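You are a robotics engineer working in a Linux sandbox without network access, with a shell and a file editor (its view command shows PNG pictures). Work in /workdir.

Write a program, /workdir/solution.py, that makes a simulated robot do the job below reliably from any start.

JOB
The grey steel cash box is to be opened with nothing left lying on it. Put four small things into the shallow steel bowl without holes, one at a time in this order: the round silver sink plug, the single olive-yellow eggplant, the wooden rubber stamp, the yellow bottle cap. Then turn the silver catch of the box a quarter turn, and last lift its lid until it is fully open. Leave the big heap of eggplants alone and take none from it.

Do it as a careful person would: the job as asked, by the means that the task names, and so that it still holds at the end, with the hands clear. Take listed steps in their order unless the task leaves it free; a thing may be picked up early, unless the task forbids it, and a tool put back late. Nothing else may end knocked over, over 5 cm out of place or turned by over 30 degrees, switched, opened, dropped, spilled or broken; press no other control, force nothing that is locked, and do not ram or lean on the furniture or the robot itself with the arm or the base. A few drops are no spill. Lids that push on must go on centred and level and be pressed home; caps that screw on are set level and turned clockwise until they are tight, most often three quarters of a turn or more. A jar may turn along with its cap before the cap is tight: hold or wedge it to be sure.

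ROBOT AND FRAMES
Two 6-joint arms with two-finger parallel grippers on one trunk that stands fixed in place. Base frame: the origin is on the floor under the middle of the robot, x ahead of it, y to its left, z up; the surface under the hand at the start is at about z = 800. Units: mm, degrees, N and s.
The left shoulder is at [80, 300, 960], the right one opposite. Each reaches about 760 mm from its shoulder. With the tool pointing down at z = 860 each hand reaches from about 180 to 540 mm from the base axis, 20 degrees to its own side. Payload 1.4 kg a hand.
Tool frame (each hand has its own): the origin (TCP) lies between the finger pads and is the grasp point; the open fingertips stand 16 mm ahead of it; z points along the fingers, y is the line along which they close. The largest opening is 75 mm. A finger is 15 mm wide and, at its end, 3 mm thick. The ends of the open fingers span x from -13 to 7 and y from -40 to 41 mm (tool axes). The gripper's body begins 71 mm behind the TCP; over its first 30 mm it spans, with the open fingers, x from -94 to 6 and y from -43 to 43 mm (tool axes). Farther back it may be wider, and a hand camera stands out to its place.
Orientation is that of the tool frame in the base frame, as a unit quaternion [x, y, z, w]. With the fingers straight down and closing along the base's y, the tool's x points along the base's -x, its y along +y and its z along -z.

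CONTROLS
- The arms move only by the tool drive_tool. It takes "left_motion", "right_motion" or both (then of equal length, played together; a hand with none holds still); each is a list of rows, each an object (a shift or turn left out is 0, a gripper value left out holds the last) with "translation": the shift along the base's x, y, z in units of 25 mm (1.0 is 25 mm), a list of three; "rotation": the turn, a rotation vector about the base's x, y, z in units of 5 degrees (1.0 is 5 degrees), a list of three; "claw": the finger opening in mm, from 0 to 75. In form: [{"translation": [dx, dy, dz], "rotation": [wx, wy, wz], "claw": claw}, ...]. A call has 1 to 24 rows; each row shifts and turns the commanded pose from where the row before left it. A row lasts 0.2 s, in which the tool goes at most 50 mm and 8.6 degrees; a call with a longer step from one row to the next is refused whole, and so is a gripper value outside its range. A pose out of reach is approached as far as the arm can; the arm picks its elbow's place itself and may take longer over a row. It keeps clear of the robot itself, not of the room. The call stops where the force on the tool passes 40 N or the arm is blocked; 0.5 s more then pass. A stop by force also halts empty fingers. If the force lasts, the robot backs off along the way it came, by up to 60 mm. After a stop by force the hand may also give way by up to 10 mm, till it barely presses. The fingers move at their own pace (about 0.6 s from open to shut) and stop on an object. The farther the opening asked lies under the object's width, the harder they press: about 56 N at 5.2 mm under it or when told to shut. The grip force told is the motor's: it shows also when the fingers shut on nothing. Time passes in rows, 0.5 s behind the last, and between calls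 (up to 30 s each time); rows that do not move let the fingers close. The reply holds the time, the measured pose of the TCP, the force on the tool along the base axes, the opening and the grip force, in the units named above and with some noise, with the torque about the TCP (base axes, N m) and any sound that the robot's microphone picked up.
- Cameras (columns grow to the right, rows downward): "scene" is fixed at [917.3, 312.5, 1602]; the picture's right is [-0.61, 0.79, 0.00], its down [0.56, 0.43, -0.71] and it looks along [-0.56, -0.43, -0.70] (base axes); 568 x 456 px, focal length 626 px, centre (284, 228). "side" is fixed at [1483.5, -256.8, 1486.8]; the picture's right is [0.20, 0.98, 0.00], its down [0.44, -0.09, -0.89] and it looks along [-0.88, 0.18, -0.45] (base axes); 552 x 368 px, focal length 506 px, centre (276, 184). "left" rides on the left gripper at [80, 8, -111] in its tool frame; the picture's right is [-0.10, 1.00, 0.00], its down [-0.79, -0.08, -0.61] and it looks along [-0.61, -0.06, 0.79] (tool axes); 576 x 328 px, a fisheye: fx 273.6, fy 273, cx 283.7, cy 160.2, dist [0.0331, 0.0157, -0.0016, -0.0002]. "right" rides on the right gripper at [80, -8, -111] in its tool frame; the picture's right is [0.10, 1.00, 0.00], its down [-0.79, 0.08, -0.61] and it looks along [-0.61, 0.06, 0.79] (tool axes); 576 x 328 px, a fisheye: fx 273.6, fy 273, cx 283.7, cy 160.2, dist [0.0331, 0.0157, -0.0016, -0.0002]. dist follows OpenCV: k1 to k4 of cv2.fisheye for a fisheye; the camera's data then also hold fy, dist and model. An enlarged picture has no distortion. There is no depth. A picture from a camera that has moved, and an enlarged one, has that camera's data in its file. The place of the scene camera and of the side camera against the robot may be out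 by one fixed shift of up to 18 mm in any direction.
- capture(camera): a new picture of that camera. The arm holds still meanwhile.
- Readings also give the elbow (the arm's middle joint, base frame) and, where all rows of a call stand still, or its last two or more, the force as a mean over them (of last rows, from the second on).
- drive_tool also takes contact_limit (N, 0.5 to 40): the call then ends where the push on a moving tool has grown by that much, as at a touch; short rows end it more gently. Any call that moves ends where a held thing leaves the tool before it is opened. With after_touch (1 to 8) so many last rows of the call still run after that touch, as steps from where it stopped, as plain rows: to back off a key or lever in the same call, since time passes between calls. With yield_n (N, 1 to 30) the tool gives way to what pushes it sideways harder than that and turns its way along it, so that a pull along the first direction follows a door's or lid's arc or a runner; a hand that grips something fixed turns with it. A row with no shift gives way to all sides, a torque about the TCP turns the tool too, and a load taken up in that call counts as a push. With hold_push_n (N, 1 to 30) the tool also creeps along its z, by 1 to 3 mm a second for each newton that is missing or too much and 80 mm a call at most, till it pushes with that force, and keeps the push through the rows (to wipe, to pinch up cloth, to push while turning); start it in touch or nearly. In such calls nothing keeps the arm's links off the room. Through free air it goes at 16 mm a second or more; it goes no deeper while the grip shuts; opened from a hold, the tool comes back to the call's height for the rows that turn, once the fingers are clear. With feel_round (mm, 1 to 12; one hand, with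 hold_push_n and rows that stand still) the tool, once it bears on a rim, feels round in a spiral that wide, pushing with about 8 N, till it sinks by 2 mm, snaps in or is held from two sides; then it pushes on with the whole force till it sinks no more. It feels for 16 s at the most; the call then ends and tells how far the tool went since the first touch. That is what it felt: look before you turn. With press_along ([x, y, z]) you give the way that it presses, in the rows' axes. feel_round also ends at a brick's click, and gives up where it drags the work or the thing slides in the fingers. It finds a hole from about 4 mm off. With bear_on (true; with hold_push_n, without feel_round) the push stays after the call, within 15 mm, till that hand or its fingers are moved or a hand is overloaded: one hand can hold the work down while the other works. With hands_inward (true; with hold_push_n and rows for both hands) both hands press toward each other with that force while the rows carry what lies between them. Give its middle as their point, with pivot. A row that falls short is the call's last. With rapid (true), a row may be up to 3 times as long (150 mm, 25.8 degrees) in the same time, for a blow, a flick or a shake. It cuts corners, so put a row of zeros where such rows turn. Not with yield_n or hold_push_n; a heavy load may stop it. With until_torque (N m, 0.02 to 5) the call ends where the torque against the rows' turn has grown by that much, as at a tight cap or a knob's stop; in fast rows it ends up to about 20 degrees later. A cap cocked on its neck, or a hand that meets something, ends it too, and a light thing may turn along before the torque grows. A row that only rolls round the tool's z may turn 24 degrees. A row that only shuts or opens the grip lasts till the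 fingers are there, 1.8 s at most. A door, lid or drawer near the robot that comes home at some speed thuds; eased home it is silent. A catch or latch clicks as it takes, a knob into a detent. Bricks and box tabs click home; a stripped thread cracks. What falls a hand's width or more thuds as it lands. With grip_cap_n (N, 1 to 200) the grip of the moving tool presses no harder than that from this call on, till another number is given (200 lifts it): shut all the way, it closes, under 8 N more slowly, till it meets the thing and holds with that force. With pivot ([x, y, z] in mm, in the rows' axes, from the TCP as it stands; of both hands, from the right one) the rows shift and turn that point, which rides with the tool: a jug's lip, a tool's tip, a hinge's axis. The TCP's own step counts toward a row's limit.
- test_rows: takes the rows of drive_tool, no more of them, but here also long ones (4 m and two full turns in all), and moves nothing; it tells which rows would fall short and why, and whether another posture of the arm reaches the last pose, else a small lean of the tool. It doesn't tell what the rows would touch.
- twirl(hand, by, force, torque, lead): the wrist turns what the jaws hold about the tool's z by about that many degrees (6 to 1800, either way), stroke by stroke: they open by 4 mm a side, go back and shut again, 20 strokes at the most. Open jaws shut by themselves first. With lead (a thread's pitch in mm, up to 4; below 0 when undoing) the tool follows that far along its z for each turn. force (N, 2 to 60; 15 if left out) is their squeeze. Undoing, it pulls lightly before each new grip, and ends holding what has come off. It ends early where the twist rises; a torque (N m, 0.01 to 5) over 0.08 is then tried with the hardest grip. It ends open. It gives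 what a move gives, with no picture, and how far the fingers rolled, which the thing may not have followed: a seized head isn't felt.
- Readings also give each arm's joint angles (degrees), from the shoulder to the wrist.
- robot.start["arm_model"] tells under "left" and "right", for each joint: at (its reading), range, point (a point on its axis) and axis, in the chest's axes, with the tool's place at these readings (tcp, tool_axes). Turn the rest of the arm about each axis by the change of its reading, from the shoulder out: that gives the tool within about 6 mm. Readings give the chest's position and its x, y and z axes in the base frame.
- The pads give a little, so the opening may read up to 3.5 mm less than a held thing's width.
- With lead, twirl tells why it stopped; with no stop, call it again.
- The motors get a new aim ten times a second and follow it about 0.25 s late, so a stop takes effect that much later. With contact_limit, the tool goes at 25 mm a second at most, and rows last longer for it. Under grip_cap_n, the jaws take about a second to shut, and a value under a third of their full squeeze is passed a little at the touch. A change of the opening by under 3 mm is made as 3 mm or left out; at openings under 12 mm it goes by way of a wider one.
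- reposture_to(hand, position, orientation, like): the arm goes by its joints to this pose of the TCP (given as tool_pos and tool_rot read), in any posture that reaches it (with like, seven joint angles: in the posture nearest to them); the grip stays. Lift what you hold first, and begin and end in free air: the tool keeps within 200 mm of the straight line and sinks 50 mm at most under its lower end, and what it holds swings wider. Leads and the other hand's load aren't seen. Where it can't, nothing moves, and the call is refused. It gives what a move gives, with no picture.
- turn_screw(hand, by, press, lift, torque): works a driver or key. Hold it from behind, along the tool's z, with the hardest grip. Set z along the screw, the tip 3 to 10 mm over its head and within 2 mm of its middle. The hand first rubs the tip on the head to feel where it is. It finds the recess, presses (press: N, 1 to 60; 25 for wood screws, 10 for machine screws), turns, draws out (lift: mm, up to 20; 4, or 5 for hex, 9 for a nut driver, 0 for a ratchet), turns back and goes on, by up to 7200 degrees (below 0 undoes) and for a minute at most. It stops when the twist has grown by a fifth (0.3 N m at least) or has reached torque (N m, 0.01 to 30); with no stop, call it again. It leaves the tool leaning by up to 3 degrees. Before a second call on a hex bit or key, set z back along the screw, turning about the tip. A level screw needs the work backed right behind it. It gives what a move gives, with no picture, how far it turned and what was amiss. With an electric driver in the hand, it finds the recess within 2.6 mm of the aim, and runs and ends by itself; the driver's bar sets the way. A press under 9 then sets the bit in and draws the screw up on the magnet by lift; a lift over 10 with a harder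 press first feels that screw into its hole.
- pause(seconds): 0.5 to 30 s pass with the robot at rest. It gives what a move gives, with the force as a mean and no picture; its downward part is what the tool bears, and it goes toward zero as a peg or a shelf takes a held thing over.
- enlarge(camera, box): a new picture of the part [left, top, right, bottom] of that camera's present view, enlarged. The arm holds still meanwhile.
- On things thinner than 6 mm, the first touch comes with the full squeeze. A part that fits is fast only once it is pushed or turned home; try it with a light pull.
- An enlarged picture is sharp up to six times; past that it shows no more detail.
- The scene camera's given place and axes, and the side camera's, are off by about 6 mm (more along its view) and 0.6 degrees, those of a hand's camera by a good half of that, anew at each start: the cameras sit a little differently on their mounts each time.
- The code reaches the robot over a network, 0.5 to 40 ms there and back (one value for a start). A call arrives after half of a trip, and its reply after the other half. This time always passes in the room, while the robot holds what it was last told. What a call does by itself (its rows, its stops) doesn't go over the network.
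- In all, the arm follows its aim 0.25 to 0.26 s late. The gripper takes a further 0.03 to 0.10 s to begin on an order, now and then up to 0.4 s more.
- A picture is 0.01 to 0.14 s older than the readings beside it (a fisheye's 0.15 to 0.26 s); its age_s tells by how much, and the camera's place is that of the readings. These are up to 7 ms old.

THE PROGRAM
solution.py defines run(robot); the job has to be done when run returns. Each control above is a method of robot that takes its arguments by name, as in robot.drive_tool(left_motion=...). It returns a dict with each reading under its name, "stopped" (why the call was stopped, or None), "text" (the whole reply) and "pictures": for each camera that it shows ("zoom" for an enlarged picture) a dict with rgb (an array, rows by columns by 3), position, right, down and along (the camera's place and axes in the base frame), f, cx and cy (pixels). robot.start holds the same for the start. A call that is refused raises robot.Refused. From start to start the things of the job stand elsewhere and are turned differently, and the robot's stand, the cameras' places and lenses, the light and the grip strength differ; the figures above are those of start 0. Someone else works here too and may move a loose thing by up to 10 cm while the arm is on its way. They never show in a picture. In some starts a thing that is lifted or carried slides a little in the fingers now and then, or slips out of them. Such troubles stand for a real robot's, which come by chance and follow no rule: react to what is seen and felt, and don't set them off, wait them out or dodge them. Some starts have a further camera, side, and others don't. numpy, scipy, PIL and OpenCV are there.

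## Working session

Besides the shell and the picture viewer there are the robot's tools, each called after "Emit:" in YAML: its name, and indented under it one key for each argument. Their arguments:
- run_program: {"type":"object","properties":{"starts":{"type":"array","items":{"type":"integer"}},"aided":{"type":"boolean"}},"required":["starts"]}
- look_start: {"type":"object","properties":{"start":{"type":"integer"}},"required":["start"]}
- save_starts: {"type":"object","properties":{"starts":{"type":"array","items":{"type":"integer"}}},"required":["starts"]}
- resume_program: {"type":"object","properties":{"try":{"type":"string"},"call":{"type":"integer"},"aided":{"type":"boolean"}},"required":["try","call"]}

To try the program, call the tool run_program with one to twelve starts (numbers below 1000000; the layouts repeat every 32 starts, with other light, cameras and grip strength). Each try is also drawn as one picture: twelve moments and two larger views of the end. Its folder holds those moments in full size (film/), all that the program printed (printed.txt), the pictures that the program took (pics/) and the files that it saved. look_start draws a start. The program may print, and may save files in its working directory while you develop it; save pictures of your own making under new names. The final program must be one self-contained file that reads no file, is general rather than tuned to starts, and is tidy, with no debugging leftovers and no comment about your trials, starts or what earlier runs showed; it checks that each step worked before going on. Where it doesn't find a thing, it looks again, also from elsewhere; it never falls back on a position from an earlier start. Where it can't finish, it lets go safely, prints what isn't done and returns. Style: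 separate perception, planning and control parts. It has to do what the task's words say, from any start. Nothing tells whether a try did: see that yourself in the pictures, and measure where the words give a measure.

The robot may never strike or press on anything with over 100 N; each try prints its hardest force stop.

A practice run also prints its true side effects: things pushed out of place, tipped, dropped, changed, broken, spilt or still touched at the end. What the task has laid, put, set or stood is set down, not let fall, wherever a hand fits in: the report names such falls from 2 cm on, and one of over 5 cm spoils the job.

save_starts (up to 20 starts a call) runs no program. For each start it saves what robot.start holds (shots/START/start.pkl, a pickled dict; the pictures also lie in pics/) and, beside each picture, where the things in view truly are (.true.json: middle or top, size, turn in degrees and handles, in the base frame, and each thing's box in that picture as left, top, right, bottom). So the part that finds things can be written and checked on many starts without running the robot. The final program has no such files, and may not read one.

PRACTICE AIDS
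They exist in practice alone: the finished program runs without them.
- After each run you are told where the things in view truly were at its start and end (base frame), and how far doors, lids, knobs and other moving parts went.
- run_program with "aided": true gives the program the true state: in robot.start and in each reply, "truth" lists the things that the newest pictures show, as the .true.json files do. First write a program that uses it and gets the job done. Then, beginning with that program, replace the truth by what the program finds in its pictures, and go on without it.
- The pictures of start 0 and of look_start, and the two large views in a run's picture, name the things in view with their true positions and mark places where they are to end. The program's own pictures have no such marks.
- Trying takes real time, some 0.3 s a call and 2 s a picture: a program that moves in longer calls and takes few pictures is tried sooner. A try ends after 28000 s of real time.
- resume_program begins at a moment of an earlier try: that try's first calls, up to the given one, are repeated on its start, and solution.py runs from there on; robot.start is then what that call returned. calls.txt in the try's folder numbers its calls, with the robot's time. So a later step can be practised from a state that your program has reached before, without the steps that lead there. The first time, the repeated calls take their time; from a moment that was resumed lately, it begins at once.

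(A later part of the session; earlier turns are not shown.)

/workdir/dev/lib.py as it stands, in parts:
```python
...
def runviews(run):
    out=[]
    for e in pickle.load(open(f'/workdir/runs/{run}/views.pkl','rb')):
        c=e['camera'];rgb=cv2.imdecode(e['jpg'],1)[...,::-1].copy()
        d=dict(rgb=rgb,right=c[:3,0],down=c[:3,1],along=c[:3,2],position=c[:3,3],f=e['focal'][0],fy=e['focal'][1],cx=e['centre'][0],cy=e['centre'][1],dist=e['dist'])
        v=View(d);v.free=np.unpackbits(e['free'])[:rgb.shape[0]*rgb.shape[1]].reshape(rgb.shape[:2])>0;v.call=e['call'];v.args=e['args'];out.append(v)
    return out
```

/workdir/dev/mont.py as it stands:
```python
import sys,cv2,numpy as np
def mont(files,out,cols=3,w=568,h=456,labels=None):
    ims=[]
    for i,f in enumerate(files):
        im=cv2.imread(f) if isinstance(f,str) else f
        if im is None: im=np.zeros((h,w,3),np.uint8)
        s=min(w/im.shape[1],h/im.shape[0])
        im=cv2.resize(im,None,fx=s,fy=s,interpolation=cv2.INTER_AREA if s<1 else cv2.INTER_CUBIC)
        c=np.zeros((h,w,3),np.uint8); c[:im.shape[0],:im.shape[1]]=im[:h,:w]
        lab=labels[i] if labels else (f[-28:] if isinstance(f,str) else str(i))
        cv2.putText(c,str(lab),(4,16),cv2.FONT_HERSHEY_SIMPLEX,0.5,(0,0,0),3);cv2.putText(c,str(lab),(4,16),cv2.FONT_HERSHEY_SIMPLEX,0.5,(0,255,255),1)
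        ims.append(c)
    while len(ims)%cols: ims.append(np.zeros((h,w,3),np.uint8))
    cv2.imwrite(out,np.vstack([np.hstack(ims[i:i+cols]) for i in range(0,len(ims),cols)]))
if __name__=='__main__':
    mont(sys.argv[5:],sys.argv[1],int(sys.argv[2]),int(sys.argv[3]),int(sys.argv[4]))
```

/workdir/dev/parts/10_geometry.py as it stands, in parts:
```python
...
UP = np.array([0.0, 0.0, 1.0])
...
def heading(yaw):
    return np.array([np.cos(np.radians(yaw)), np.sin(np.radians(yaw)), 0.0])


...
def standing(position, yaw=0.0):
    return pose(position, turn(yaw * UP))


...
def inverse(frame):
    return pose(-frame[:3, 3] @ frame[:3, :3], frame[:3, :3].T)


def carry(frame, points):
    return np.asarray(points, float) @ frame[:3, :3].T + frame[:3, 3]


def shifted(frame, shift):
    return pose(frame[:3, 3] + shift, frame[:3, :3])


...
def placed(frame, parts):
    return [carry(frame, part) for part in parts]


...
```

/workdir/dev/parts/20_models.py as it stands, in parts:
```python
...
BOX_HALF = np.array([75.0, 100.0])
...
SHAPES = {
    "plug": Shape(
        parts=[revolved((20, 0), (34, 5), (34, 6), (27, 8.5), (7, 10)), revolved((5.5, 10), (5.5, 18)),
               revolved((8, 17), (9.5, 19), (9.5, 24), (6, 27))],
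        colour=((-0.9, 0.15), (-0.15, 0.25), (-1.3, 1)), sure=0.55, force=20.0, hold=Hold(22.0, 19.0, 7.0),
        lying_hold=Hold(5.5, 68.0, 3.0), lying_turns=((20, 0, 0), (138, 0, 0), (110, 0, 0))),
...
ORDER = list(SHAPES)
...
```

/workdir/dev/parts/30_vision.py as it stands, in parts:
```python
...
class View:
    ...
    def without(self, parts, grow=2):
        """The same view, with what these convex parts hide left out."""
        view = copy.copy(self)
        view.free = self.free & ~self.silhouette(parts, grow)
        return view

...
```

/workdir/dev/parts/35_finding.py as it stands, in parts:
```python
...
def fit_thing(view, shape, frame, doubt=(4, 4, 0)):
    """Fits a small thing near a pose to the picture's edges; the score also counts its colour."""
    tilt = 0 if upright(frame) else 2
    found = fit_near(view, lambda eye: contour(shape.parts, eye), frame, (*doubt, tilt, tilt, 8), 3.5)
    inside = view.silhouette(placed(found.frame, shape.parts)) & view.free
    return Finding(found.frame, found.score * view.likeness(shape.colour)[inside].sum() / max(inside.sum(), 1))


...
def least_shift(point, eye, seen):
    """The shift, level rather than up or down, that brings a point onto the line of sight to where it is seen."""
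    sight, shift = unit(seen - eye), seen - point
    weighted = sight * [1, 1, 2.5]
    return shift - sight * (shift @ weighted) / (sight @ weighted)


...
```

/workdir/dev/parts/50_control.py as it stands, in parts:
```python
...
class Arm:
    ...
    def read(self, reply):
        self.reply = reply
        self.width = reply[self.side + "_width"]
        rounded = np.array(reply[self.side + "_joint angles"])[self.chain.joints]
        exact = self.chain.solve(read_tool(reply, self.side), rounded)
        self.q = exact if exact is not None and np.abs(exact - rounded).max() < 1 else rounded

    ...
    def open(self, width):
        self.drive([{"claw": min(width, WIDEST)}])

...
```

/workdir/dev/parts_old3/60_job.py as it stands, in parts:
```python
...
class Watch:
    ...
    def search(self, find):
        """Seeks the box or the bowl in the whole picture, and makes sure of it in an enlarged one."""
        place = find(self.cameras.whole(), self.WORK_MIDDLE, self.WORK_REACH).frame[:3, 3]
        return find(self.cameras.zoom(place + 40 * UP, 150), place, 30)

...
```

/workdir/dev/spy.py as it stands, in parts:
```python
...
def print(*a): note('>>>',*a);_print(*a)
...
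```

```bash
cd /workdir; cat dev/parts/60_job.py
```

```text
# ======================================================================================
# Control, part 2: looking. The arms carry their cameras about, and the scene is kept true.
# ======================================================================================

class Watch:
    WORK_MIDDLE, WORK_REACH = np.array([480.0, -50.0, TABLE_Z]), 340.0
    BOX_FOUND, BOX_UNMOVED, BOWL_SURE = 0.48, 0.6, 0.5

    def __init__(self, robot, scene, arms):
        self.scene, self.arms, self.cameras = scene, arms, Cameras(robot)
        self.last_seen, self.doubted = {}, {}

    def park(self):
        for arm in self.arms:
            arm.park()

    def survey(self):
        """Brings the scene up to date with the arms out of the way; what has left its place is sought."""
        scene = self.scene
        self.park()
        if scene.lid_angle > 0:
            self.measure_lid()
        if scene.lid_angle > 0:
            return
        views, lost = self.locate(), {}
        for name, frame in list(scene.things.items()):
            found = best_of(fit_thing(self.apart_from(unhidden(view, scene, frame), name), SHAPES[name], frame)
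                            for view in views)
            if found.score > SHAPES[name].sure + 0.08:
                scene.things[name] = found.frame
            else:
                lost[name] = scene.bowl_holds(name), scene.things.pop(name)
                self.last_seen[name] = frame[:3, 3]
        for name in ("stamp", "cap", "eggplant", "plug"):
            in_bowl, frame = lost.get(name, (False, None))
            if name not in scene.things and not self.seek(name, in_bowl) and in_bowl:
                scene.things[name] = frame      # It lies under the others.
        self.park()

    def locate(self):
        """Finds the box and the bowl where they were, else anew; gives enlarged pictures of both."""
        scene, cameras = self.scene, self.cameras
        if scene.bowl is not None:
            views = self.close_ups()
            box, bowl = fit_box(self.apart_from(views[0]), scene.box), fit_bowl(views[1], scene.bowl)
            if box.score > self.BOX_UNMOVED and bowl.score > self.BOWL_SURE:
                scene.box = box.frame
                scene.move_bowl(bowl.frame[:3, 3])
                return views
        for name in cameras.fixed:
            cameras.choose(name)
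            rough = find_box(cameras.whole(), self.WORK_MIDDLE, self.WORK_REACH).frame
            box = face_box(cameras.zoom(rough[:3, 3] + 50 * UP, 150), rough, scene.catch_angle)
            if box.score > self.BOX_FOUND:
                scene.box = cameras.level_by(box.frame)
                for arm in self.arms:
                    arm.calibration.forget()
                rough = find_bowl(cameras.whole(), self.WORK_MIDDLE, self.WORK_REACH).frame
                bowl = fit_bowl(cameras.zoom(rough[:3, 3] + 25 * UP, 130), rough[:3, 3])
                if bowl.score > self.BOWL_SURE:
                    scene.move_bowl(bowl.frame[:3, 3])
                    return self.close_ups()
        raise Trouble("no fixed camera shows the box and the bowl")

    def close_ups(self):
        return self.cameras.zoom(self.scene.box[:3, 3] + 50 * UP, 150), self.cameras.zoom(self.scene.bowl + 25 * UP, 130)

    def measure_lid(self):
        view = self.cameras.zoom(self.scene.box[:3, 3] + 100 * UP, 200)
        body = fit_open_box(view, self.scene)
        if body.score > 0.4:
            self.scene.box = body.frame
        angle, _ = find_lid_angle(view, self.scene.box)
        self.scene.lid_angle = angle if angle > 5 else 0.0

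    def apart_from(self, view, name=None):
        """A view without the small things, all but the one named."""
        return view.without([part for other, frame in self.scene.things.items() if other != name
                             for part in placed(frame, SHAPES[other].parts)])

    def seek(self, name, in_bowl):
        """Looks for a thing round its last place, then wherever else it may have got to, till it is clearly seen."""
        scene, shape, best = self.scene, SHAPES[name], Finding()
        last = self.last_seen.get(name, scene.box[:3, 3])
        changes = self.cameras.changes() if name in self.last_seen else None

        def possible(frame):
            return changes is None or self.suspect(changes, carry(frame, shape.points), not in_bowl).mean() > 0.3

        places = [] if in_bowl or changes is None else self.places_to_seek(changes, last)
        for view, centre in itertools.chain(self.views_of([last]), self.views_of(places)):
            best = best_of([best, find_thing(self.apart_from(view, name), shape, scene, centre, 130, possible)])
            if best.score > shape.clear:
                break
        if best.score > 0.8 * shape.sure:
            scene.things[name] = best.frame
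        return name in scene.things

    def suspect(self, changes, points, or_hidden):
        """Where the fixed camera's picture has changed; if asked, also on the box and behind it or the bowl."""
        pixels, cover = changes.project(points), copy.copy(changes)
        cover.free = changes.silhouette([*placed(self.scene.box, BOX_PARTS + LID_PARTS), BOWL_PART + self.scene.bowl])
        return changes.shows(pixels) | or_hidden & cover.shows(pixels) & ~self.scene.in_bowl(points)

    def places_to_seek(self, changes, last):
        points = self.WORK_MIDDLE + np.array([(x, y, 0) for x in range(-200, 201, 12) for y in range(-400, 421, 12)])
        points[:, 2] = self.scene.floor(points) + 10
        points = points[self.suspect(changes, points, True)]
        return points[best_apart(-np.linalg.norm(points - last, axis=1), points[:, :2], 110, 9)]

    def views_of(self, centres):
        """Pictures of some places: from the fixed camera, and then from above with the nearer hand's."""
        self.park()
        for centre in centres:
            yield self.cameras.zoom(np.r_[centre[:2], TABLE_Z + 40], 170), centre
        for centre in centres:
            arm, other = sorted(self.arms, key=lambda arm: np.linalg.norm(arm.chain.points[0] - centre))
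            other.park()
            self.calibrate(arm)
            for hand in itertools.islice(arm.plan.lookouts(np.r_[centre[:2], self.scene.floor(centre)], 19, 270), 2):
                arm.go(hand)
                yield self.look(arm)[0], centre

    def look(self, arm):
        """A picture from the hand, and whether the shut box is in it, which then corrects the hand's pose."""
        arm.come_to_rest()
        view, mount = self.cameras.from_hand(arm.side, arm.hand, arm.width), self.cameras.mounts[arm.side]
        doubt = arm.calibration.doubt(arm.q)
        fit = sight_box(view, arm.hand, mount, self.scene.box, doubt)
        sighted = fit.hits > 25 and fit.share > 0.45 and fit.values @ np.linalg.solve(doubt, fit.values) < 60
        if sighted:
            arm.calibration.learn(arm.q, nudged(arm.hand, fit.values), fit.information)
            view.camera = arm.hand @ mount
        return view, sighted

    def calibrate(self, arm):
        """Opens the hand, and shows the box to its camera till it is known where the hand truly is."""
        if arm.width < WIDEST - 2:
            arm.open(WIDEST)
        for hand in arm.plan.lookouts(carry(self.scene.box, BOX_HEIGHT * UP), 36, 275):
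            if arm.calibration.sights >= 2:
                break
            arm.go(hand)
            self.look(arm)
        if arm.calibration.sights < 2:
            arm.calibration.forget()
            raise Trouble(f"the {arm.side} hand's camera does not see the box where it should be")

    def doubt(self, name, place):
        """Asks for a new survey, unless one has already borne out this place."""
        if np.linalg.norm(self.doubted.get(name, np.inf) - place) > 5:
            self.doubted[name] = place
            raise Trouble(f"the {name} is not seen where it was")

    def check_box(self, arm):
        view, sighted = self.look(arm)
        if not sighted:
            self.doubt("box", self.scene.box[:3, 3])
        return view

    def check_things(self, arm, name):
        """Makes sure that a thing and its neighbours are in their places; gives how far it lies off its own."""
        view, offset = self.look(arm)[0], np.zeros(3)
        for each, frame in self.scene.things.items():
            shape, part = SHAPES[each], self.apart_from(unhidden(view, self.scene, frame), each)
            in_sight = part.shows(part.project(carry(frame, shape.points))).mean() > 0.7
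            if each == name or in_sight and not self.scene.bowl_holds(each):
                found = fit_thing(part, shape, frame, (4, 4, 1.5))
                if found.score < 0.65 * shape.sure:
                    self.doubt(each, frame[:3, 3])
                elif each == name:
                    middle = shape.hold_for(frame).height * UP
                    offset = least_shift(carry(frame, middle), view.eye, carry(found.frame, middle))
        return offset

    def check_bowl(self, arm):
        """Over the bowl: how far it lies off its place, and how far the load has slid down in the fingers."""
        shape, hanging, bowl = SHAPES[arm.load.name], arm.hand @ arm.load.frame, self.scene.bowl
        view = self.cameras.from_hand(arm.side, arm.hand, arm.width)
        held = fit_thing(view, shape, hanging, (1, 1, 6))
        slid = np.clip(hanging[2, 3] - held.frame[2, 3], 0, 20) if held.score > 0.65 * shape.sure else 0.0
        view = view.without(placed(hanging, shape.parts), 6)
        found = fit_bowl(view, bowl, (6, 6, 4, 1, 1, 0))
        if found.score < self.BOWL_SURE:
            found = fit_bowl(view, find_bowl(view, bowl, 140).frame[:3, 3], (6, 6, 4, 1, 1, 0))
        if found.score < self.BOWL_SURE:
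            self.doubt("bowl", bowl)
            return np.zeros(3), slid
        return np.clip(found.frame[:3, 3] - bowl, (-200, -200, -5), (200, 200, 8)), slid

    def check_catch(self, arm):
        angle, score = find_catch_angle(self.check_box(arm), self.scene.box)
        if score < 0.4:
            raise Trouble("the catch is not seen where it was")
        self.scene.catch_angle = min(angle, CATCH_OPEN)


# ======================================================================================
# Control, part 3: the job. Before each step a survey tells what is still to be done.
# ======================================================================================

class Job:
    TRIES = 7

    def __init__(self, robot):
        self.scene, self.troubles = Scene(), (Trouble, robot.Refused)
        self.arms = self.worker, self.helper = [Arm(robot, side, self.scene) for side in ("right", "left")]
        self.watch = Watch(robot, self.scene, self.arms)
        self.catch_at_stop = False

    def steps_left(self):
        steps = {f"put the {name} in the bowl": functools.partial(self.put_in_bowl, name)
                 for name in ORDER if not self.scene.bowl_holds(name)}
        if not self.catch_at_stop:
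            steps["turn the catch"] = self.turn_catch
        if self.scene.lid_angle < LID_OPEN - 3:
            steps["open the lid"] = self.open_lid
        return steps

    def run(self):
        tries, steps = collections.Counter(), self.steps_left()
        while any(self.attempt(self.watch.survey) for _ in range(3)):
            steps = self.steps_left()
            title = next(iter(steps), None)
            if title is None or tries[title] == self.TRIES:
                break
            tries[title] += 1
            self.attempt(steps[title])
        print("Not done: " + "; ".join(steps) + "." if steps else "The job is done.")

    def attempt(self, action):
        """Runs an action; after a trouble, sets back what is still held, lets go and rises clear."""
        try:
            action()
            return True
        except self.troubles as trouble:
            print(f"Trouble: {trouble}.")
        for arm in self.arms:
            if not arm.parked:
                with contextlib.suppress(*self.troubles):
                    self.give_back(arm)
                with contextlib.suppress(*self.troubles):
                    arm.load = None
                    arm.open(arm.width + arm.plan.RELEASE)
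                    arm.rise(30)
        return False

    # ---- The four small things -------------------------------------------------------

    def put_in_bowl(self, name):
        """Moves a thing to the bowl; one that can't go there at once is first set on the box."""
        if name not in self.scene.things:
            raise Trouble(f"the {name} is not to be seen")
        bowl, box = self.scene.bowl, self.scene.box[:3, 3]
        for arm, other, target in ((*self.arms, bowl), (*self.arms[::-1], box), (*self.arms, box)):
            other.park()
            self.watch.calibrate(arm)
            grasp = arm.plan.grasp(name, target)
            if grasp:
                self.pick(arm, name, grasp)
                return self.place(arm, target)
        raise Trouble(f"no hand has a way to take the {name}")

    def pick(self, arm, name, grasp):
        shape, frame = SHAPES[name], self.scene.things[name]
        arm.go(grasp.hover)
        offset = self.watch.check_things(arm, name)
        hand = shifted(grasp.hand, offset)
        arm.open(grasp.opening)
        arm.slide(blend(hand, shifted(grasp.hover, offset), 0.25))
        arm.settle(hand)
        arm.grip(shape.force)
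        if not -11 < arm.width - shape.hold_for(frame).width < 8:
            raise Trouble(f"the fingers closed to {arm.width:.0f} mm, which is not on the {name}")
        arm.load = Load(name, inverse(arm.hand) @ shifted(self.scene.things.pop(name), offset), arm.width, arm.hand)
        arm.slide(arm.plan.lift(arm.hand, arm.load))

    def check_hold(self, arm):
        if arm.width < arm.load.width / 2:
            name, arm.load = arm.load.name, None
            self.watch.last_seen[name] = arm.hand[:3, 3]
            raise Trouble(f"the {name} slipped out of the fingers")

    def place(self, arm, target):
        """Carries the load to its target, follows the bowl if that has been moved, and sets the load down."""
        for _ in range(3):
            self.check_hold(arm)
            goal = arm.plan.placing(arm.load, target)
            if goal is None:
                break
            arm.go(shifted(goal, 45 * UP))
            arm.come_to_rest()
            self.check_hold(arm)
            offset, slid = self.watch.check_bowl(arm) if self.scene.in_bowl(target) else (np.zeros(3), 0)
            if np.linalg.norm(offset[:2]) < 12:
                return self.set_down(arm, shifted(goal, offset + slid * UP))
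            self.scene.move_bowl(target + offset)
            target = self.scene.bowl
        raise Trouble(f"there is no way to set the {arm.load.name} down")

    def set_down(self, arm, goal):
        load = arm.load
        arm.settle(shifted(goal, 12 * UP))
        arm.slide(shifted(goal, 2 * UP), speed=6, touching=True)
        self.check_hold(arm)
        arm.load, self.scene.things[load.name] = None, goal @ load.frame
        arm.open(arm.width + arm.plan.RELEASE)
        arm.slide(shifted(arm.hand, 42 * unit(1.5 * UP - goal[:3, 2])))

    def give_back(self, arm):
        """Sets a thing that is still held back where it was taken."""
        if arm.load:
            arm.come_to_rest()
            self.check_hold(arm)
            arm.go(shifted(arm.load.origin, 28 * UP))
            self.set_down(arm, arm.load.origin)

    # ---- The catch and the lid -------------------------------------------------------

    def turn_catch(self):
        """Turns the catch to its stop while the other hand keeps the box from turning along."""
        helper = self.helper
        self.watch.calibrate(self.worker)
        self.worker.park()
        self.watch.calibrate(helper)
        press = helper.plan.press()
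        helper.go(shifted(press, 35 * UP))
        self.watch.check_box(helper)
        helper.open(20)
        helper.settle(shifted(press, 15 * UP))
        helper.drive([{}] * 16, hold_push_n=18, bear_on=True, press_along=[0, 0, -1])
        helper.start_afresh()
        try:
            lookout = shifted(self.worker.plan.catch_stroke(0.0)[1][0], 25 * UP)
            self.worker.go(lookout)
            self.watch.check_catch(self.worker)
            self.catch_at_stop = any(self.catch_stroke(lookout) for _ in range(3))
        finally:
            helper.slide(shifted(helper.hand, 45 * UP), touching=True)

    def catch_stroke(self, lookout):
        """Turns the catch as far as the wrist allows; True once it has been brought to its stop."""
        arm = self.worker
        angles, hands = arm.plan.catch_stroke(self.scene.catch_angle)
        arm.go(shifted(hands[0], 25 * UP))
        if self.scene.catch_angle > 10:
            self.watch.look(arm)
        arm.open(24)
        arm.slide(shifted(hands[0], 10 * UP))
        arm.settle(hands[0])
        arm.grip(30)
        if not 1.5 < arm.width < 14:
            raise Trouble(f"the fingers closed to {arm.width:.0f} mm, which is not on the catch")
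        arm.slide(*hands[1:], speed=12, touching=True)
        self.scene.catch_angle = min(angles[-1], CATCH_OPEN)
        arm.open(26)
        arm.slide(shifted(arm.hand, 14 * UP))
        arm.rise(15)
        arm.open(WIDEST)
        arm.go(lookout)
        self.watch.check_catch(arm)
        return angles[-1] > CATCH_OPEN + 4 and self.scene.catch_angle > CATCH_OPEN - 5

    def open_lid(self):
        """Swings the lid up to its stop with one finger under its tab."""
        arm, shut = self.worker, self.scene.lid_angle == 0
        if shut:
            self.watch.calibrate(arm)
        arm.open(WIDEST)
        approach, swing = arm.plan.lid_stroke()
        arm.go(approach[0])
        if shut:
            self.watch.check_box(arm)
        arm.slide(approach[1])
        arm.settle(approach[2])
        try:
            arm.slide(*swing, speed=9, touching=True)
        finally:
            self.scene.lid_angle = LID_OPEN
            arm.slide(shifted(arm.hand, -60 * arm.hand[:3, 2]))


def run(robot):
    Job(robot).run()
```

```bash
cd /workdir; cat dev/lib.py; echo ------; cat dev/spy.py; echo ------; cat dev/ed.py; ls runs; ls runs/019_start1023 runs/019_start1023/pics | head -120
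```

```text
import sys,glob,json,pickle,time,os
sys.path.insert(0,'/workdir/dev')
for _f in sorted(glob.glob('/workdir/dev/parts/[1-8]*.py')): exec(compile(open(_f).read(),_f,'exec'))
from mont import mont
np.set_printoptions(suppress=True,linewidth=200,precision=1)
def pic(path):
    d=json.load(open(path[:-4]+'.json'));d['rgb']=cv2.imread(path)[...,::-1].copy();return d
def truth(s):
    T={}
    for f in glob.glob(f'/workdir/shots/{s%32}/pics/*.true.json'):
        for t in json.load(open(f))['things']:
            if t['name']=='eggplant' and t['centre'][0]>750: continue
            T[t['name']]=t
    return T
def truebox(T):
    t=T['cash box'];return standing([*t['centre'][:2],800],t['yaw'])@pose([-6,0,0])
def canvas(v,k=1): return cv2.resize(np.ascontiguousarray(v.rgb[...,::-1]),None,fx=k,fy=k,interpolation=cv2.INTER_CUBIC)
def dots(im,uv,k=1,c=(0,0,255),r=1):
    for u in np.reshape(uv,(-1,2)):
        if np.abs(u).max()<1e4: cv2.circle(im,tuple(int(round(a)) for a in (u+.5)*k-.5),r,c,-1)
def scatter(x,y,c=None,title='',w=260,h=220):
    im=np.full((h,w,3),255,np.uint8);x=np.asarray(x);y=np.asarray(y);mx=np.abs(x).max()*1.05;my=np.abs(y).max()*1.05
    cv2.line(im,(w//2,0),(w//2,h),(200,200,200));cv2.line(im,(0,h//2),(w,h//2),(200,200,200));cv2.rectangle(im,(0,0),(w-1,h-1),(0,0,0))
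    cc=np.zeros(len(x)) if c is None else (np.asarray(c)-np.min(c))/(np.ptp(c)+1e-9)
    for a,b,k in zip(x,y,cc):cv2.circle(im,(int(w/2+a/mx*w/2),int(h/2-b/my*h/2)),2,(int(255*k),0,int(255-255*k)),-1)
    cv2.putText(im,f'x{mx:.2f} y{my:.2f} '+title,(3,h-6),0,0.4,(0,0,0));return im
NAMES={'plug':'plug','eggplant':'eggplant','stamp':'rubber stamp','cap':'lid'}
def dataview(e):
    v=View(pic(e['file']));v.camera=e['camera']
    if e['cam']=='right':v.free=~v.silhouette([carry(e['hand'],p) for p in finger_parts(e['width'])]+[carry(e['hand'],np.vstack([spaced((7,-60,-57),(7,60,-57),10),spaced((7,-55,-100),(7,55,-100),10)]))],4)
    return v
def truething(T,n):
    t=T[NAMES[n]];return standing([*t['centre'][:2],t['centre'][2]-t['size'][2]/2+(1 if n=='eggplant' else 0)],t['yaw'])
def runviews(run):
    out=[]
    for e in pickle.load(open(f'/workdir/runs/{run}/views.pkl','rb')):
        c=e['camera'];rgb=cv2.imdecode(e['jpg'],1)[...,::-1].copy()
        d=dict(rgb=rgb,right=c[:3,0],down=c[:3,1],along=c[:3,2],position=c[:3,3],f=e['focal'][0],fy=e['focal'][1],cx=e['centre'][0],cy=e['centre'][1],dist=e['dist'])
        v=View(d);v.free=np.unpackbits(e['free'])[:rgb.shape[0]*rgb.shape[1]].reshape(rgb.shape[:2])>0;v.call=e['call'];v.args=e['args'];out.append(v)
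    return out
------


# ---- development add-on ----
import pickle, time, traceback
LOG=[]
def note(*a): LOG.append(' '.join(str(np.round(x,2 if isinstance(x,float) else 1)) if isinstance(x,(np.ndarray,float)) else str(x) for x in a))
class Spy:
    def __init__(s,robot): s.r=robot;s.start=robot.start;s.Refused=robot.Refused;s.log=[];s.T={};s.t=0;s.npic=0;s.take(robot.start);s.cpu=time.process_time();s.hook=None;s.after=None
    def take(s,r):
        s.t=r.get('t',s.t)
        for t in r.get('truth',[]):
            if t['name'] in ('plug','rubber stamp','lid','scale bowl','cash box','cash box catch','cash box lid') or t['name']=='eggplant' and t['centre'][0]<760:
                o=s.T.get(t['name'])
                if o and np.linalg.norm(np.subtract(o['centre'],t['centre']))>3: note('      [truth]',t['name'],np.array(o['centre']),'->',np.array(t['centre']),'tilt',t.get('tilt'))
                s.T[t['name']]=t
    def __getattr__(s,n):
        def call(**kw):
            cpu=time.process_time()-s.cpu
            if cpu>4: note('      [cpu]',cpu)
            if s.hook: kw=s.hook(n,kw) or kw
            r=getattr(s.r,n)(**kw)
            if s.after: r=s.after(r);s.after=None
            s.take(r)
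            if r.get('stopped'): note('      [stopped]',len(s.log),r['stopped'])
            for l in r.get('text','').split('\n'):
                if any(w in l.lower() for w in ('sound','heard','thud','click')): note('      [sound]',len(s.log),l[:160])
            s.log.append((n,kw,{k:v for k,v in r.items() if k!='pictures'},dict(s.T)));s.cpu=time.process_time();return r
        return call
SPY=[None];VIEWS=[]
def show(x):
    if isinstance(x,Finding): return 'none' if x.frame is None else f'{np.round(x.frame[:3,3],1)} yaw {bearing(x.frame[:3,0]):.1f} up {x.frame[2,2]:.2f} s {x.score:.2f}'
    if isinstance(x,Fit): return f'{np.round(x.values,1)} {x.hits:.0f}/{x.count}'
    if isinstance(x,np.ndarray) and x.shape==(6,6): return 'sd'+str(np.round(np.sqrt(np.diag(x)),1))
    if isinstance(x,np.ndarray): return str(np.round(x[:3,3] if x.shape==(4,4) else x,1))
    if isinstance(x,Grasp): return f'{show(x.hand)} lean {np.degrees(np.arccos(-x.hand[2,2])):.0f} cost {x.cost:.0f}'
    if isinstance(x,Shape): return [k for k in SHAPES if SHAPES[k] is x][0]
    if isinstance(x,Arm): return x.side
    if isinstance(x,View): return f'v{getattr(x,"n","")}'
    if isinstance(x,tuple): return '('+', '.join(show(a) for a in x)+')'
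    if isinstance(x,(float,np.floating)): return f'{x:.2f}'
    if isinstance(x,(str,int,bool,np.bool_)) or x is None: return str(x)
    return '.'
DEPTH=[0]
def traced(f,name,top=False,quiet=False):
    def g(*a,**k):
        if top and DEPTH[0]: return f(*a,**k)
        if not top: note(f'[{len(SPY[0].log)} t{SPY[0].t:.0f}]',name,*[show(x) for x in a[1:]])
        DEPTH[0]+=top
        try: r=f(*a,**k)
        finally: DEPTH[0]-=top
        if top and not (name=='fit_thing' and r.score<0.005): note('   ',name,*[show(x) for x in (a if name!='sight_box' else (a[0],a[1],a[4]))],'=>',show(r))
        elif top: pass
        elif r is not None and not quiet: note('    <=',name,show(r))
        return r
    return g
for _n in 'find_box face_box find_bowl fit_box fit_bowl fit_thing find_thing sight_box find_catch_angle find_lid_angle fit_open_box'.split():
    globals()[_n]=traced(globals()[_n],_n,True)
for _n in 'survey seek places_to_seek calibrate put_in_bowl pick check_things check_bowl place set_down give_back turn_catch catch_stroke open_lid measure_lid'.split():
    for _c in (Job,Watch):
        if hasattr(_c,_n): setattr(_c,_n,traced(getattr(_c,_n),_n))
_print=print
def print(*a): note('>>>',*a);_print(*a)
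Planner.grasp=traced(Planner.grasp,'grasp')
def _after(cls,name,say):
    f=getattr(cls,name)
    def g(self,*a,**k):
        r=f(self,*a,**k);say(self,r,*a);return r
    setattr(cls,name,g)
_after(Arm,'grip',lambda s,r,*a: note('    grip',s.side,float(s.width),float(s.reply[s.side+'_grip_force']),s.hand[:3,3]))
_after(Arm,'settle',lambda s,r,g: note('    settle',s.side,g[:3,3],'err',s.hand[:3,3]-g[:3,3],'F',np.array(s.reply[s.side+'_contact_force'])))
_after(Arm,'open',lambda s,r,*a: note('    open',s.side,float(s.width),s.hand[:3,3],'F',np.array(s.reply[s.side+'_contact_force'])))
def _view(s,r,*a):
    r.n=len(VIEWS);VIEWS.append(dict(call=len(SPY[0].log),camera=r.camera.copy(),focal=r.focal,centre=r.centre,dist=r.dist,jpg=cv2.imencode('.png',r.rgb[...,::-1])[1],free=np.packbits(r.free),args=[x for x in a if isinstance(x,(str,float,int,np.ndarray))]))
for _n in ('whole','zoom','from_hand'): _after(Cameras,_n,_view)
def faults(job,spy): pass
def run(robot):
    np.set_printoptions(suppress=True,linewidth=200)
    SPY[0]=spy=Spy(robot);LOG.clear();VIEWS.clear()
    try:
        job=Job(spy);faults(job,spy);job.run()
    except Exception:
        note(traceback.format_exc());print(traceback.format_exc()[-600:])
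    finally:
        open('log.txt','w').write('\n'.join(LOG));pickle.dump(spy.log,open('calls.pkl','wb'));pickle.dump(VIEWS,open('views.pkl','wb'))
------
def sub(path,old,new):
    s=open(path).read();assert s.count(old)==1,(path,old[:60],s.count(old));open(path,'w').write(s.replace(old,new))
def between(path,a,b,new):
    s=open(path).read();i=s.index(a);j=s.index(b,i);open(path,'w').write(s[:i]+new+s[j:])
G,M,V,F,P,C,J=['/workdir/dev/parts/'+n for n in '10_geometry.py 20_models.py 30_vision.py 35_finding.py 40_planning.py 50_control.py 60_job.py'.split()]
003_start0
004_start0
004_start32
005_start0
006_start1
006_start2
007_start11
007_start13
007_start15
007_start17
007_start19
007_start21
007_start28
007_start3
007_start31
007_start5
007_start7
007_start9
008_start1
009_start1
010_start1
011_start1
012_start1
012_start28
013_start0
013_start1
014_start100
014_start102
014_start104
014_start106
014_start108
014_start110
014_start112
014_start114
014_start116
014_start118
014_start120
014_start122
015_start3
015_start4
015_start5
015_start6
016_start131
016_start133
016_start135
016_start137
016_start139
016_start141
016_start143
016_start145
016_start147
016_start149
016_start151
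016_start153
017_start133
017_start200
017_start201
017_start202
017_start203
017_start204
017_start205
017_start206
018_start201
018_start202
018_start203
018_start205
018_start206
018_start207
019_start1016
019_start1017
019_start1018
019_start1019
019_start1020
019_start1021
019_start1022
019_start1023
019_start1024
019_start1025
019_start1026
019_start1027
runs/019_start1023:
calls.pkl
calls.txt
film
film.png
log.txt
pics
printed.txt
solution.py
views.pkl

runs/019_start1023/pics:
000_left.json
000_left.png
000_right.json
000_right.png
000_scene.json
000_scene.png
000_side.json
000_side.png
007_scene.json
007_scene.png
008_zoom.json
008_zoom.png
009_scene.json
009_scene.png
010_zoom.json
010_zoom.png
011_zoom.json
011_zoom.png
012_zoom.json
012_zoom.png
013_zoom.json
013_zoom.png
014_zoom.json
014_zoom.png
015_zoom.json
015_zoom.png
016_zoom.json
016_zoom.png
020_right.json
020_right.png
024_right.json
024_right.png
028_right.json
028_right.png
034_zoom.json
034_zoom.png
035_zoom.json
035_zoom.png
036_scene.json
036_scene.png
037_zoom.json
037_zoom.png
042_right.json
042_right.png
055_right.json
055_right.png
067_zoom.json
067_zoom.png
068_zoom.json
068_zoom.png
074_right.json
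074_right.png
089_right.json
089_right.png
097_zoom.json
097_zoom.png
098_zoom.json
098_zoom.png
104_right.json
104_right.png
117_right.json
117_right.png
125_zoom.json
125_zoom.png
126_zoom.json
126_zoom.png
132_right.json
132_right.png
145_right.json
145_right.png
156_zoom.json
156_zoom.png
157_zoom.json
157_zoom.png
161_left.json
161_left.png
164_left.json
164_left.png
168_left.json
168_left.png
176_right.json
176_right.png
192_right.json
192_right.png
195_right.json
195_right.png
208_right.json
208_right.png
213_zoom.json
213_zoom.png
214_zoom.json
214_zoom.png
221_right.json
221_right.png
232_zoom.json
232_zoom.png
```

```bash
cd /workdir; cat runs/019_start1023/log.txt | cut -c1-190 | head -110
```

```text
[0 t0] survey
    find_box v0 [480. -50. 800.] 340.00 => [438.7  28.1 800. ] yaw -120.0 up 1.00 s 0.89
    face_box v1 [438.7  28.1 800. ] 0.00 => [438.4  28.4 799.3] yaw -119.9 up 1.00 s 0.81
    find_bowl v2 [480. -50. 800.] 340.00 => [ 482.4 -234.7  800.9] yaw -0.0 up 1.00 s 0.94
    fit_bowl v3 [ 482.4 -234.7  800.9] => [ 483.1 -231.8  802.6] yaw -0.0 up 1.00 s 0.74
[10 t11] seek stamp False
    find_thing v6 stamp . [438.4  28.4 800. ] 130 . => [503.8  51.1 867. ] yaw 61.2 up 1.00 s 0.75
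    <= seek True
[11 t11] seek cap False
    find_thing v7 cap . [438.4  28.4 800. ] 130 . => [390.9  45.2 867. ] yaw 1.2 up 1.00 s 0.87
    <= seek True
[12 t11] seek eggplant False
    find_thing v8 eggplant . [438.4  28.4 800. ] 130 . => [435.2  97.9 867. ] yaw 1.8 up 1.00 s 0.75
    <= seek True
[13 t11] seek plug False
    find_thing v9 plug . [438.4  28.4 800. ] 130 . => [445.7 -19.  867. ] yaw -1.3 up 1.00 s 0.88
    <= seek True
[14 t11] put_in_bowl plug
[14 t11] calibrate right
    sight_box v10 [351.5 -36.  949.6] sd[23.7 23.6  9.8  3.6  3.7  4.3] => [-2.9 -3.1  0.6  0.1 -0.6 -0.2] 118/140
    sight_box v11 [380.1 -61.7 953.4] sd[1.5 1.5 1.2 0.5 0.5 0.5] => [-1.2  1.7  0.3  0.2  0.1  0.1] 117/143
[20 t27] grasp plug [ 483.1 -231.8  800. ]
    <= grasp [442.6 -20.2 895.4] lean 15 cost 20
[20 t27] pick right plug [442.6 -20.2 895.4] lean 15 cost 20
      [truth] plug [447. -18. 880.] -> [420.  -5. 880.] tilt 0
[21 t31] check_things right plug
    sight_box v12 [436.  -23.9 944.6] sd[1.5 2.3 1.4 0.4 0.4 0.4] => [ 0.   0.9 -0.5  0.   0.1  0.1] 74/114
    fit_thing v12 stamp [503.8  51.1 867. ] (4, 4, 1.50) => [501.9  48.8 868.4] yaw 59.3 up 1.00 s 0.62
    fit_thing v12 cap [390.9  45.2 867. ] (4, 4, 1.50) => [390.6  44.6 866.6] yaw 1.9 up 1.00 s 0.64
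    fit_thing v12 eggplant [435.2  97.9 867. ] (4, 4, 1.50) => [434.9  96.9 867.5] yaw 3.6 up 1.00 s 0.82
    fit_thing v12 plug [445.7 -19.  867. ] (4, 4, 1.50) => [439.6 -24.1 867.2] yaw -1.7 up 1.00 s 0.29
>>> Trouble: the plug is not seen where it was.
[23 t32] give_back right
    open right 75.0 [436.  -23.  944.1] F [-4.9 -3.8 -2.5]
[25 t35] survey
    fit_box v13 [438.4  28.4 800. ] => [438.4  28.4 800. ] yaw -120.0 up 1.00 s 0.82
    fit_bowl v14 [ 483.1 -231.8  800. ] => [ 482.8 -232.1  801.9] yaw -0.0 up 1.00 s 0.70
    fit_thing v13 stamp [503.8  51.1 867. ] => [503.8  51.3 867. ] yaw 61.3 up 1.00 s 0.72
    fit_thing v13 cap [390.9  45.2 867. ] => [390.9  45.3 867. ] yaw 1.1 up 1.00 s 0.88
    fit_thing v13 eggplant [435.2  97.9 867. ] => [435.5  98.7 867. ] yaw 3.9 up 1.00 s 0.73
    fit_thing v13 plug [445.7 -19.  867. ] => [445.8 -19.2 867. ] yaw 1.8 up 1.00 s 0.28
    fit_thing v14 plug [445.7 -19.  867. ] => [450.5 -21.4 867. ] yaw -5.5 up 1.00 s 0.19
[29 t41] seek plug False
[30 t41] places_to_seek v15 [445.7 -19.  867. ]
    <= places_to_seek [[ 448.  -18.  877.]
 [ 448.  102.  877.]
 [ 328.   18.  877.]
 [ 376. -234.  810.]
 [ 568. -282.  810.]
 [ 448. -354.  810.]]
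    find_thing v16 plug . [445.7 -19.  867. ] 130 . => [418.3  -5.7 867. ] yaw 0.2 up 1.00 s 0.90
    <= seek True
[31 t41] put_in_bowl plug
[31 t41] calibrate right
[31 t41] grasp plug [ 482.8 -232.1  800. ]
    <= grasp [416.2  -7.4 895.6] lean 10 cost 10
[31 t41] pick right plug [416.2  -7.4 895.6] lean 10 cost 10
[33 t50] check_things right plug
    sight_box v17 [409.7  -9.6 945.9] sd[1.2 1.1 1.1 0.4 0.4 0.4] => [ 1.8 -1.7 -0.4  0.  -0.2 -0.3] 106/145
    fit_thing v17 cap [390.9  45.3 867. ] (4, 4, 1.50) => [390.3  44.7 866.4] yaw 0.5 up 1.00 s 0.63
    fit_thing v17 plug [418.3  -5.7 867. ] (4, 4, 1.50) => [418.2  -6.2 865.9] yaw -1.2 up 1.00 s 0.83
    <= check_things [-0.5 -1.  -0.3]
    open right 45.0 [411.5 -10.8 945.6] F [-5.8 -4.6 -2.7]
    settle right [415.7  -8.4 895.3] err [-0.4 -0.8  0.7] F [1.  0.7 0.9]
    grip right 20.2 15.7 [414.6  -8.3 895.3]
      [truth] plug [419.  -4. 881.] -> [418.  -5. 908.] tilt 0
[40 t61] place right [ 482.8 -232.1  800. ]
      [truth] plug [418.  -5. 908.] -> [ 474. -202.  866.] tilt 1
      [truth] plug [ 474. -202.  866.] -> [ 474. -203.  863.] tilt 1
[44 t71] check_bowl right
    fit_thing v18 plug [ 472.3 -208.6  845.5] (1, 1, 6) => [ 472.9 -207.6  844.7] yaw -34.7 up 1.00 s 0.77
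    fit_bowl v18 [ 482.8 -232.1  800. ] (6, 6, 4, 1, 1, 0) => [ 484.  -234.3  797.6] yaw 0.0 up 1.00 s 0.85
    <= check_bowl ([ 1.2 -2.2 -2.4], 0.83)
[45 t71] set_down right [ 468.3 -210.   830.7]
      [truth] plug [ 473. -203.  862.] -> [ 472. -204.  828.] tilt 1
    settle right [ 468.3 -210.   842.7] err [-0.2 -0.5 -1.3] F [ 5.2  1.3 -1. ]
      [truth] plug [ 472. -205.  828.] -> [ 473. -205.  822.] tilt 1
      [truth] plug [ 473. -205.  822.] -> [ 473. -205.  817.] tilt 0
    open right 36.1 [ 468.  -210.4  834.1] F [-4.5  0.1 -0.1]
[52 t84] survey
    fit_box v19 [438.4  28.4 800. ] => [438.4  28.4 800. ] yaw -120.0 up 1.00 s 0.82
    fit_bowl v20 [ 482.8 -232.1  800. ] => [ 482.9 -232.3  801.8] yaw -0.0 up 1.00 s 0.72
    fit_thing v19 stamp [503.8  51.3 867. ] => [503.8  51.3 867. ] yaw 61.3 up 1.00 s 0.73
    fit_thing v19 cap [390.9  45.3 867. ] => [390.9  45.3 867. ] yaw 1.0 up 1.00 s 0.88
    fit_thing v19 eggplant [435.5  98.7 867. ] => [435.5  98.6 867. ] yaw 5.7 up 1.00 s 0.75
    fit_thing v19 plug [ 472.1 -210.5  802.1] => [ 470.5 -210.6  802.1] yaw -31.0 up 1.00 s 0.92
    fit_thing v20 plug [ 472.1 -210.5  802.1] => [ 470.5 -210.4  802.1] yaw -27.8 up 1.00 s 0.90
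[55 t89] put_in_bowl eggplant
[55 t89] calibrate right
    open right 75.0 [ 269.  -513.2  972.6] F [-0.5 -0.1  0. ]
[56 t91] grasp eggplant [ 482.9 -232.3  800. ]
    <= grasp [433.2  96.2 886.2] lean 30 cost 30
[56 t91] pick right eggplant [433.2  96.2 886.2] lean 30 cost 30
[58 t100] check_things right eggplant
    sight_box v21 [421.5  88.6 933.4] sd[1.8 1.1 1.1 0.4 0.4 0.4] => [ 0.5 -1.5 -2.1 -0.3  0.5  0.4] 45/67
    fit_thing v21 stamp [503.8  51.3 867. ] (4, 4, 1.50) => [500.7  49.6 868.4] yaw 60.1 up 1.00 s 0.57
    fit_thing v21 eggplant [435.5  98.6 867. ] (4, 4, 1.50) => [434.3  96.1 868.2] yaw 7.7 up 1.00 s 0.69
    <= check_things [ 0.2 -0.9 -0.3]
    open right 57.0 [422.5  86.7 931. ] F [ 0.9 -0.1 -1.4]
    settle right [433.5  95.3 885.9] err [ 1.1  2.4 -0.1] F [-3.2 -4.4 -0.4]
    grip right 30.1 5.8 [434.2  98.  885.9]
      [truth] eggplant [436.  97. 894.] -> [432.  94. 914.] tilt 13
[68 t117] place right [ 482.9 -232.3  800. ]
      [truth] eggplant [432.  94. 914.] -> [ 533. -218.  974.] tilt 14
      [truth] eggplant [ 533. -218.  974.] -> [ 532. -221.  879.] tilt 14
[71 t126] check_bowl right
    fit_thing v22 eggplant [ 532.1 -224.1  848. ] (1, 1, 6) => [ 531.  -223.4  848.4] yaw -32.8 up 1.00 s 0.48
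    fit_bowl v22 [ 482.9 -232.3  800. ] (6, 6, 4, 1, 1, 0) => [ 479.4 -234.9  796.3] yaw 0.0 up 1.00 s 0.78
    <= check_bowl ([-3.5 -2.5 -3.7], 0.00)
[72 t126] set_down right [ 526.3 -221.7  817.6]
```

```bash
cd /workdir; cat > dev/tmove.py <<'EOF'
exec(open('/workdir/dev/lib.py').read())
import re
from multiprocessing import Pool
def cases(run):
    lines=open(f'/workdir/runs/{run}/log.txt').read().split('\n');out=[];box=None
    vec=lambda s:np.array([float(x) for x in s.split()])
    for i,l in enumerate(lines):
        m=re.search(r'(face_box|fit_box) v\d+ .*=> \[(.*?)\] yaw (\S+)',l)
        if m: box=standing(np.r_[vec(m[2])[:2],800],float(m[3]))
        m=re.search(r'check_things (\w+) (\w+)$',l)
        if m and l.startswith('['):
            things={};n=None
            for k in lines[i+1:i+8]:
                if k.startswith('[') or '<=' in k: break
                mm=re.search(r'fit_thing v(\d+) (\w+) \[(.*?)\] .*=> \[(.*?)\] yaw (\S+) up (\S+) s (\S+)',k)
                if mm: n=int(mm[1]);things[mm[2]]=(standing(vec(mm[4]),float(mm[5])),float(mm[7]),float(mm[6]))
            if m[2] in things and things[m[2]][2]>0.99 and things[m[2]][0][2,3]>860: out.append((n,m[2],things,box))
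    return out
def work(run):
    rng=np.random.default_rng(hash(run)%1000);views=runviews(run);res=[]
    for n,name,things,box in cases(run):
        v=views[n];shape=SHAPES[name]
        part=v.without([p for o,(f,s,u) in things.items() if o!=name for p in placed(f,SHAPES[o].parts)])
        base=fit_thing(part,shape,things[name][0],(4,4,1.5));mid=shape.hold.height*UP
        res.append((name,0,things[name][1],0,run))
        if base.score<0.8*things[name][1]: continue
        for k in range(24):
            d=rng.uniform(10,70);sh=d*heading(rng.uniform(0,360));f=shifted(base.frame,sh)
            if np.any(np.abs(carry(inverse(box),f[:3,3])[:2])>BOX_HALF-10): continue
            g=fit_thing(part,shape,f,(4,4,1.5))
            if g.frame is None: continue
            off=least_shift(carry(f,mid),v.eye,carry(g.frame,mid))
            res.append((name,d,g.score,np.linalg.norm((sh+off)[:2]),run))
    return res
if __name__=='__main__':
    runs=[os.path.basename(r) for p in sys.argv[1:] for r in sorted(glob.glob(f'/workdir/runs/{p}*'))]
    with Pool(2) as p: R=[x for r in p.map(work,runs) for x in r]
    pickle.dump(R,open('/tmp/tmove.pkl','wb'))
    for name in ORDER:
        s=SHAPES[name].sure
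        true=np.array([r[2] for r in R if r[0]==name and r[1]==0]);M=np.array([r[1:4] for r in R if r[0]==name and r[1]>0])
        print(name,'true',np.sort(true)[:8].round(2).tolist(),'n',len(true),'moved',len(M))
        for k in (0.65,0.8,0.9,1.0,1.1,1.2):
            bad=(M[:,1]>k*s)&(M[:,2]>6)
            print(f'   thr {k} ({k*s:.2f}) false doubts {(true<k*s).sum()} missed {bad.sum()} of {len(M)}  shifts',np.sort(M[bad,0]).round().astype(int).tolist()[-10:],'errs',np.sort(M[bad,2]).round().astype(int).tolist()[-10:])
EOF
time python dev/tmove.py 019 016
```

```text
multiprocessing.pool.RemoteTraceback: 
"""
Traceback (most recent call last):
  File "/workdir/dev/tmove.py", line 29, in work
    if np.any(np.abs(carry(inverse(box),f[:3,3])[:2])>BOX_HALF-10): continue
                           ~~~~~~~^^^^^
  File "/workdir/dev/parts/10_geometry.py", line 69, in inverse
    return pose(-frame[:3, 3] @ frame[:3, :3], frame[:3, :3].T)
                 ~~~~~^^^^^^^
TypeError: 'NoneType' object is not subscriptable
"""

The above exception was the direct cause of the following exception:

Traceback (most recent call last):
  File "/workdir/dev/tmove.py", line 37, in <module>
    with Pool(2) as p: R=[x for r in p.map(work,runs) for x in r]
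                                     ~~~~~^^^^^^^^^^^
TypeError: 'NoneType' object is not subscriptable

real	0m34.557s
user	1m5.918s
sys	0m1.855s
```

```bash
cd /workdir; sed -i 's/and things\[m\[2\]\]\[0\]\[2,3\]>860:/and things[m[2]][0][2,3]>860 and box is not None:/' dev/tmove.py; time python dev/tmove.py 019 016 017 018
```

```text
multiprocessing.pool.RemoteTraceback: 
"""
Traceback (most recent call last):
  File "/workdir/dev/tmove.py", line 20, in work
    rng=np.random.default_rng(hash(run)%1000);views=runviews(run);res=[]
                                                    ~~~~~~~~^^^^^
  File "<string>", line 36, in runviews
FileNotFoundError: [Errno 2] No such file or directory: '/workdir/runs/017_start202/views.pkl'
"""

The above exception was the direct cause of the following exception:

Traceback (most recent call last):
  File "/workdir/dev/tmove.py", line 37, in <module>
    with Pool(2) as p: R=[x for r in p.map(work,runs) for x in r]
                                     ~~~~~^^^^^^^^^^^
FileNotFoundError: [Errno 2] No such file or directory: '/workdir/runs/017_start202/views.pkl'

real	1m26.119s
user	2m45.431s
sys	0m3.862s
```

```bash
cd /workdir; ls runs/01[6-9]*/views.pkl | wc -l; sed -i "s#for r in sorted(glob.glob(f'/workdir/runs/{p}\*'))\]#for r in sorted(glob.glob(f'/workdir/runs/{p}*')) if os.path.exists(r+'/views.pkl')]#" dev/tmove.py; time python dev/tmove.py 019 016 017 018
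```

```text
37
plug true [0.29, 0.76, 0.77, 0.77, 0.78, 0.79, 0.8, 0.8] n 28 moved 505
   thr 0.65 (0.36) false doubts 1 missed 68 of 505  shifts [30, 30, 32, 33, 34, 37, 46, 50, 55, 69] errs [31, 32, 34, 36, 37, 37, 42, 54, 57, 66]
   thr 0.8 (0.44) false doubts 1 missed 21 of 505  shifts [13, 13, 14, 14, 14, 15, 17, 17, 22, 26] errs [8, 9, 10, 11, 13, 16, 16, 21, 21, 29]
   thr 0.9 (0.50) false doubts 1 missed 7 of 505  shifts [10, 10, 10, 12, 12, 13, 14] errs [6, 6, 6, 7, 7, 9, 10]
   thr 1.0 (0.55) false doubts 1 missed 2 of 505  shifts [10, 10] errs [6, 7]
   thr 1.1 (0.61) false doubts 1 missed 0 of 505  shifts [] errs []
   thr 1.2 (0.66) false doubts 1 missed 0 of 505  shifts [] errs []
eggplant true [0.53, 0.55, 0.57, 0.58, 0.58, 0.59, 0.59, 0.59] n 37 moved 479
   thr 0.65 (0.23) false doubts 0 missed 23 of 479  shifts [15, 16, 16, 17, 19, 20, 22, 56, 70, 70] errs [11, 12, 12, 13, 16, 18, 18, 64, 66, 69]
   thr 0.8 (0.29) false doubts 0 missed 8 of 479  shifts [11, 12, 12, 12, 13, 14, 15, 70] errs [6, 7, 8, 10, 10, 11, 11, 69]
   thr 0.9 (0.32) false doubts 0 missed 5 of 479  shifts [11, 12, 12, 13, 14] errs [7, 8, 10, 10, 11]
   thr 1.0 (0.36) false doubts 0 missed 3 of 479  shifts [12, 12, 14] errs [7, 8, 10]
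   thr 1.1 (0.40) false doubts 0 missed 3 of 479  shifts [12, 12, 14] errs [7, 8, 10]
   thr 1.2 (0.43) false doubts 0 missed 3 of 479  shifts [12, 12, 14] errs [7, 8, 10]
stamp true [0.5, 0.5, 0.51, 0.51, 0.52, 0.53, 0.53, 0.54] n 34 moved 537
   thr 0.65 (0.27) false doubts 0 missed 53 of 537  shifts [18, 18, 18, 18, 19, 21, 21, 22, 28, 30] errs [15, 15, 16, 17, 17, 18, 20, 20, 26, 29]
   thr 0.8 (0.34) false doubts 0 missed 34 of 537  shifts [14, 14, 15, 15, 17, 17, 18, 18, 18, 21] errs [11, 12, 13, 13, 13, 14, 14, 14, 15, 18]
   thr 0.9 (0.38) false doubts 0 missed 24 of 537  shifts [13, 13, 13, 13, 14, 14, 15, 17, 18, 21] errs [9, 9, 9, 9, 10, 10, 13, 14, 15, 18]
   thr 1.0 (0.42) false doubts 0 missed 22 of 537  shifts [13, 13, 13, 13, 13, 14, 14, 15, 17, 18] errs [9, 9, 9, 9, 9, 10, 10, 13, 14, 15]
   thr 1.1 (0.46) false doubts 0 missed 22 of 537  shifts [13, 13, 13, 13, 13, 14, 14, 15, 17, 18] errs [9, 9, 9, 9, 9, 10, 10, 13, 14, 15]
   thr 1.2 (0.50) false doubts 2 missed 14 of 537  shifts [11, 11, 11, 12, 12, 13, 13, 14, 17, 18] errs [7, 7, 7, 8, 8, 9, 9, 10, 14, 15]
cap true [0.3, 0.3, 0.31, 0.31, 0.31, 0.32, 0.41, 0.42] n 35 moved 715
   thr 0.65 (0.20) false doubts 0 missed 21 of 715  shifts [13, 13, 14, 14, 16, 16, 17, 18, 19, 19] errs [9, 9, 10, 10, 10, 10, 10, 12, 13, 14]
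   thr 0.8 (0.24) false doubts 0 missed 12 of 715  shifts [12, 12, 12, 12, 13, 13, 14, 16, 17, 19] errs [6, 6, 7, 9, 9, 10, 10, 10, 10, 10]
   thr 0.9 (0.27) false doubts 0 missed 8 of 715  shifts [12, 12, 13, 13, 14, 16, 17, 19] errs [6, 6, 9, 10, 10, 10, 10, 10]
   thr 1.0 (0.30) false doubts 0 missed 7 of 715  shifts [12, 13, 13, 14, 16, 17, 19] errs [6, 6, 10, 10, 10, 10, 10]
   thr 1.1 (0.33) false doubts 6 missed 4 of 715  shifts [12, 13, 17, 19] errs [6, 10, 10, 10]
   thr 1.2 (0.36) false doubts 6 missed 0 of 715  shifts [] errs []
real	1m33.699s
user	2m45.454s
sys	0m3.864s
```

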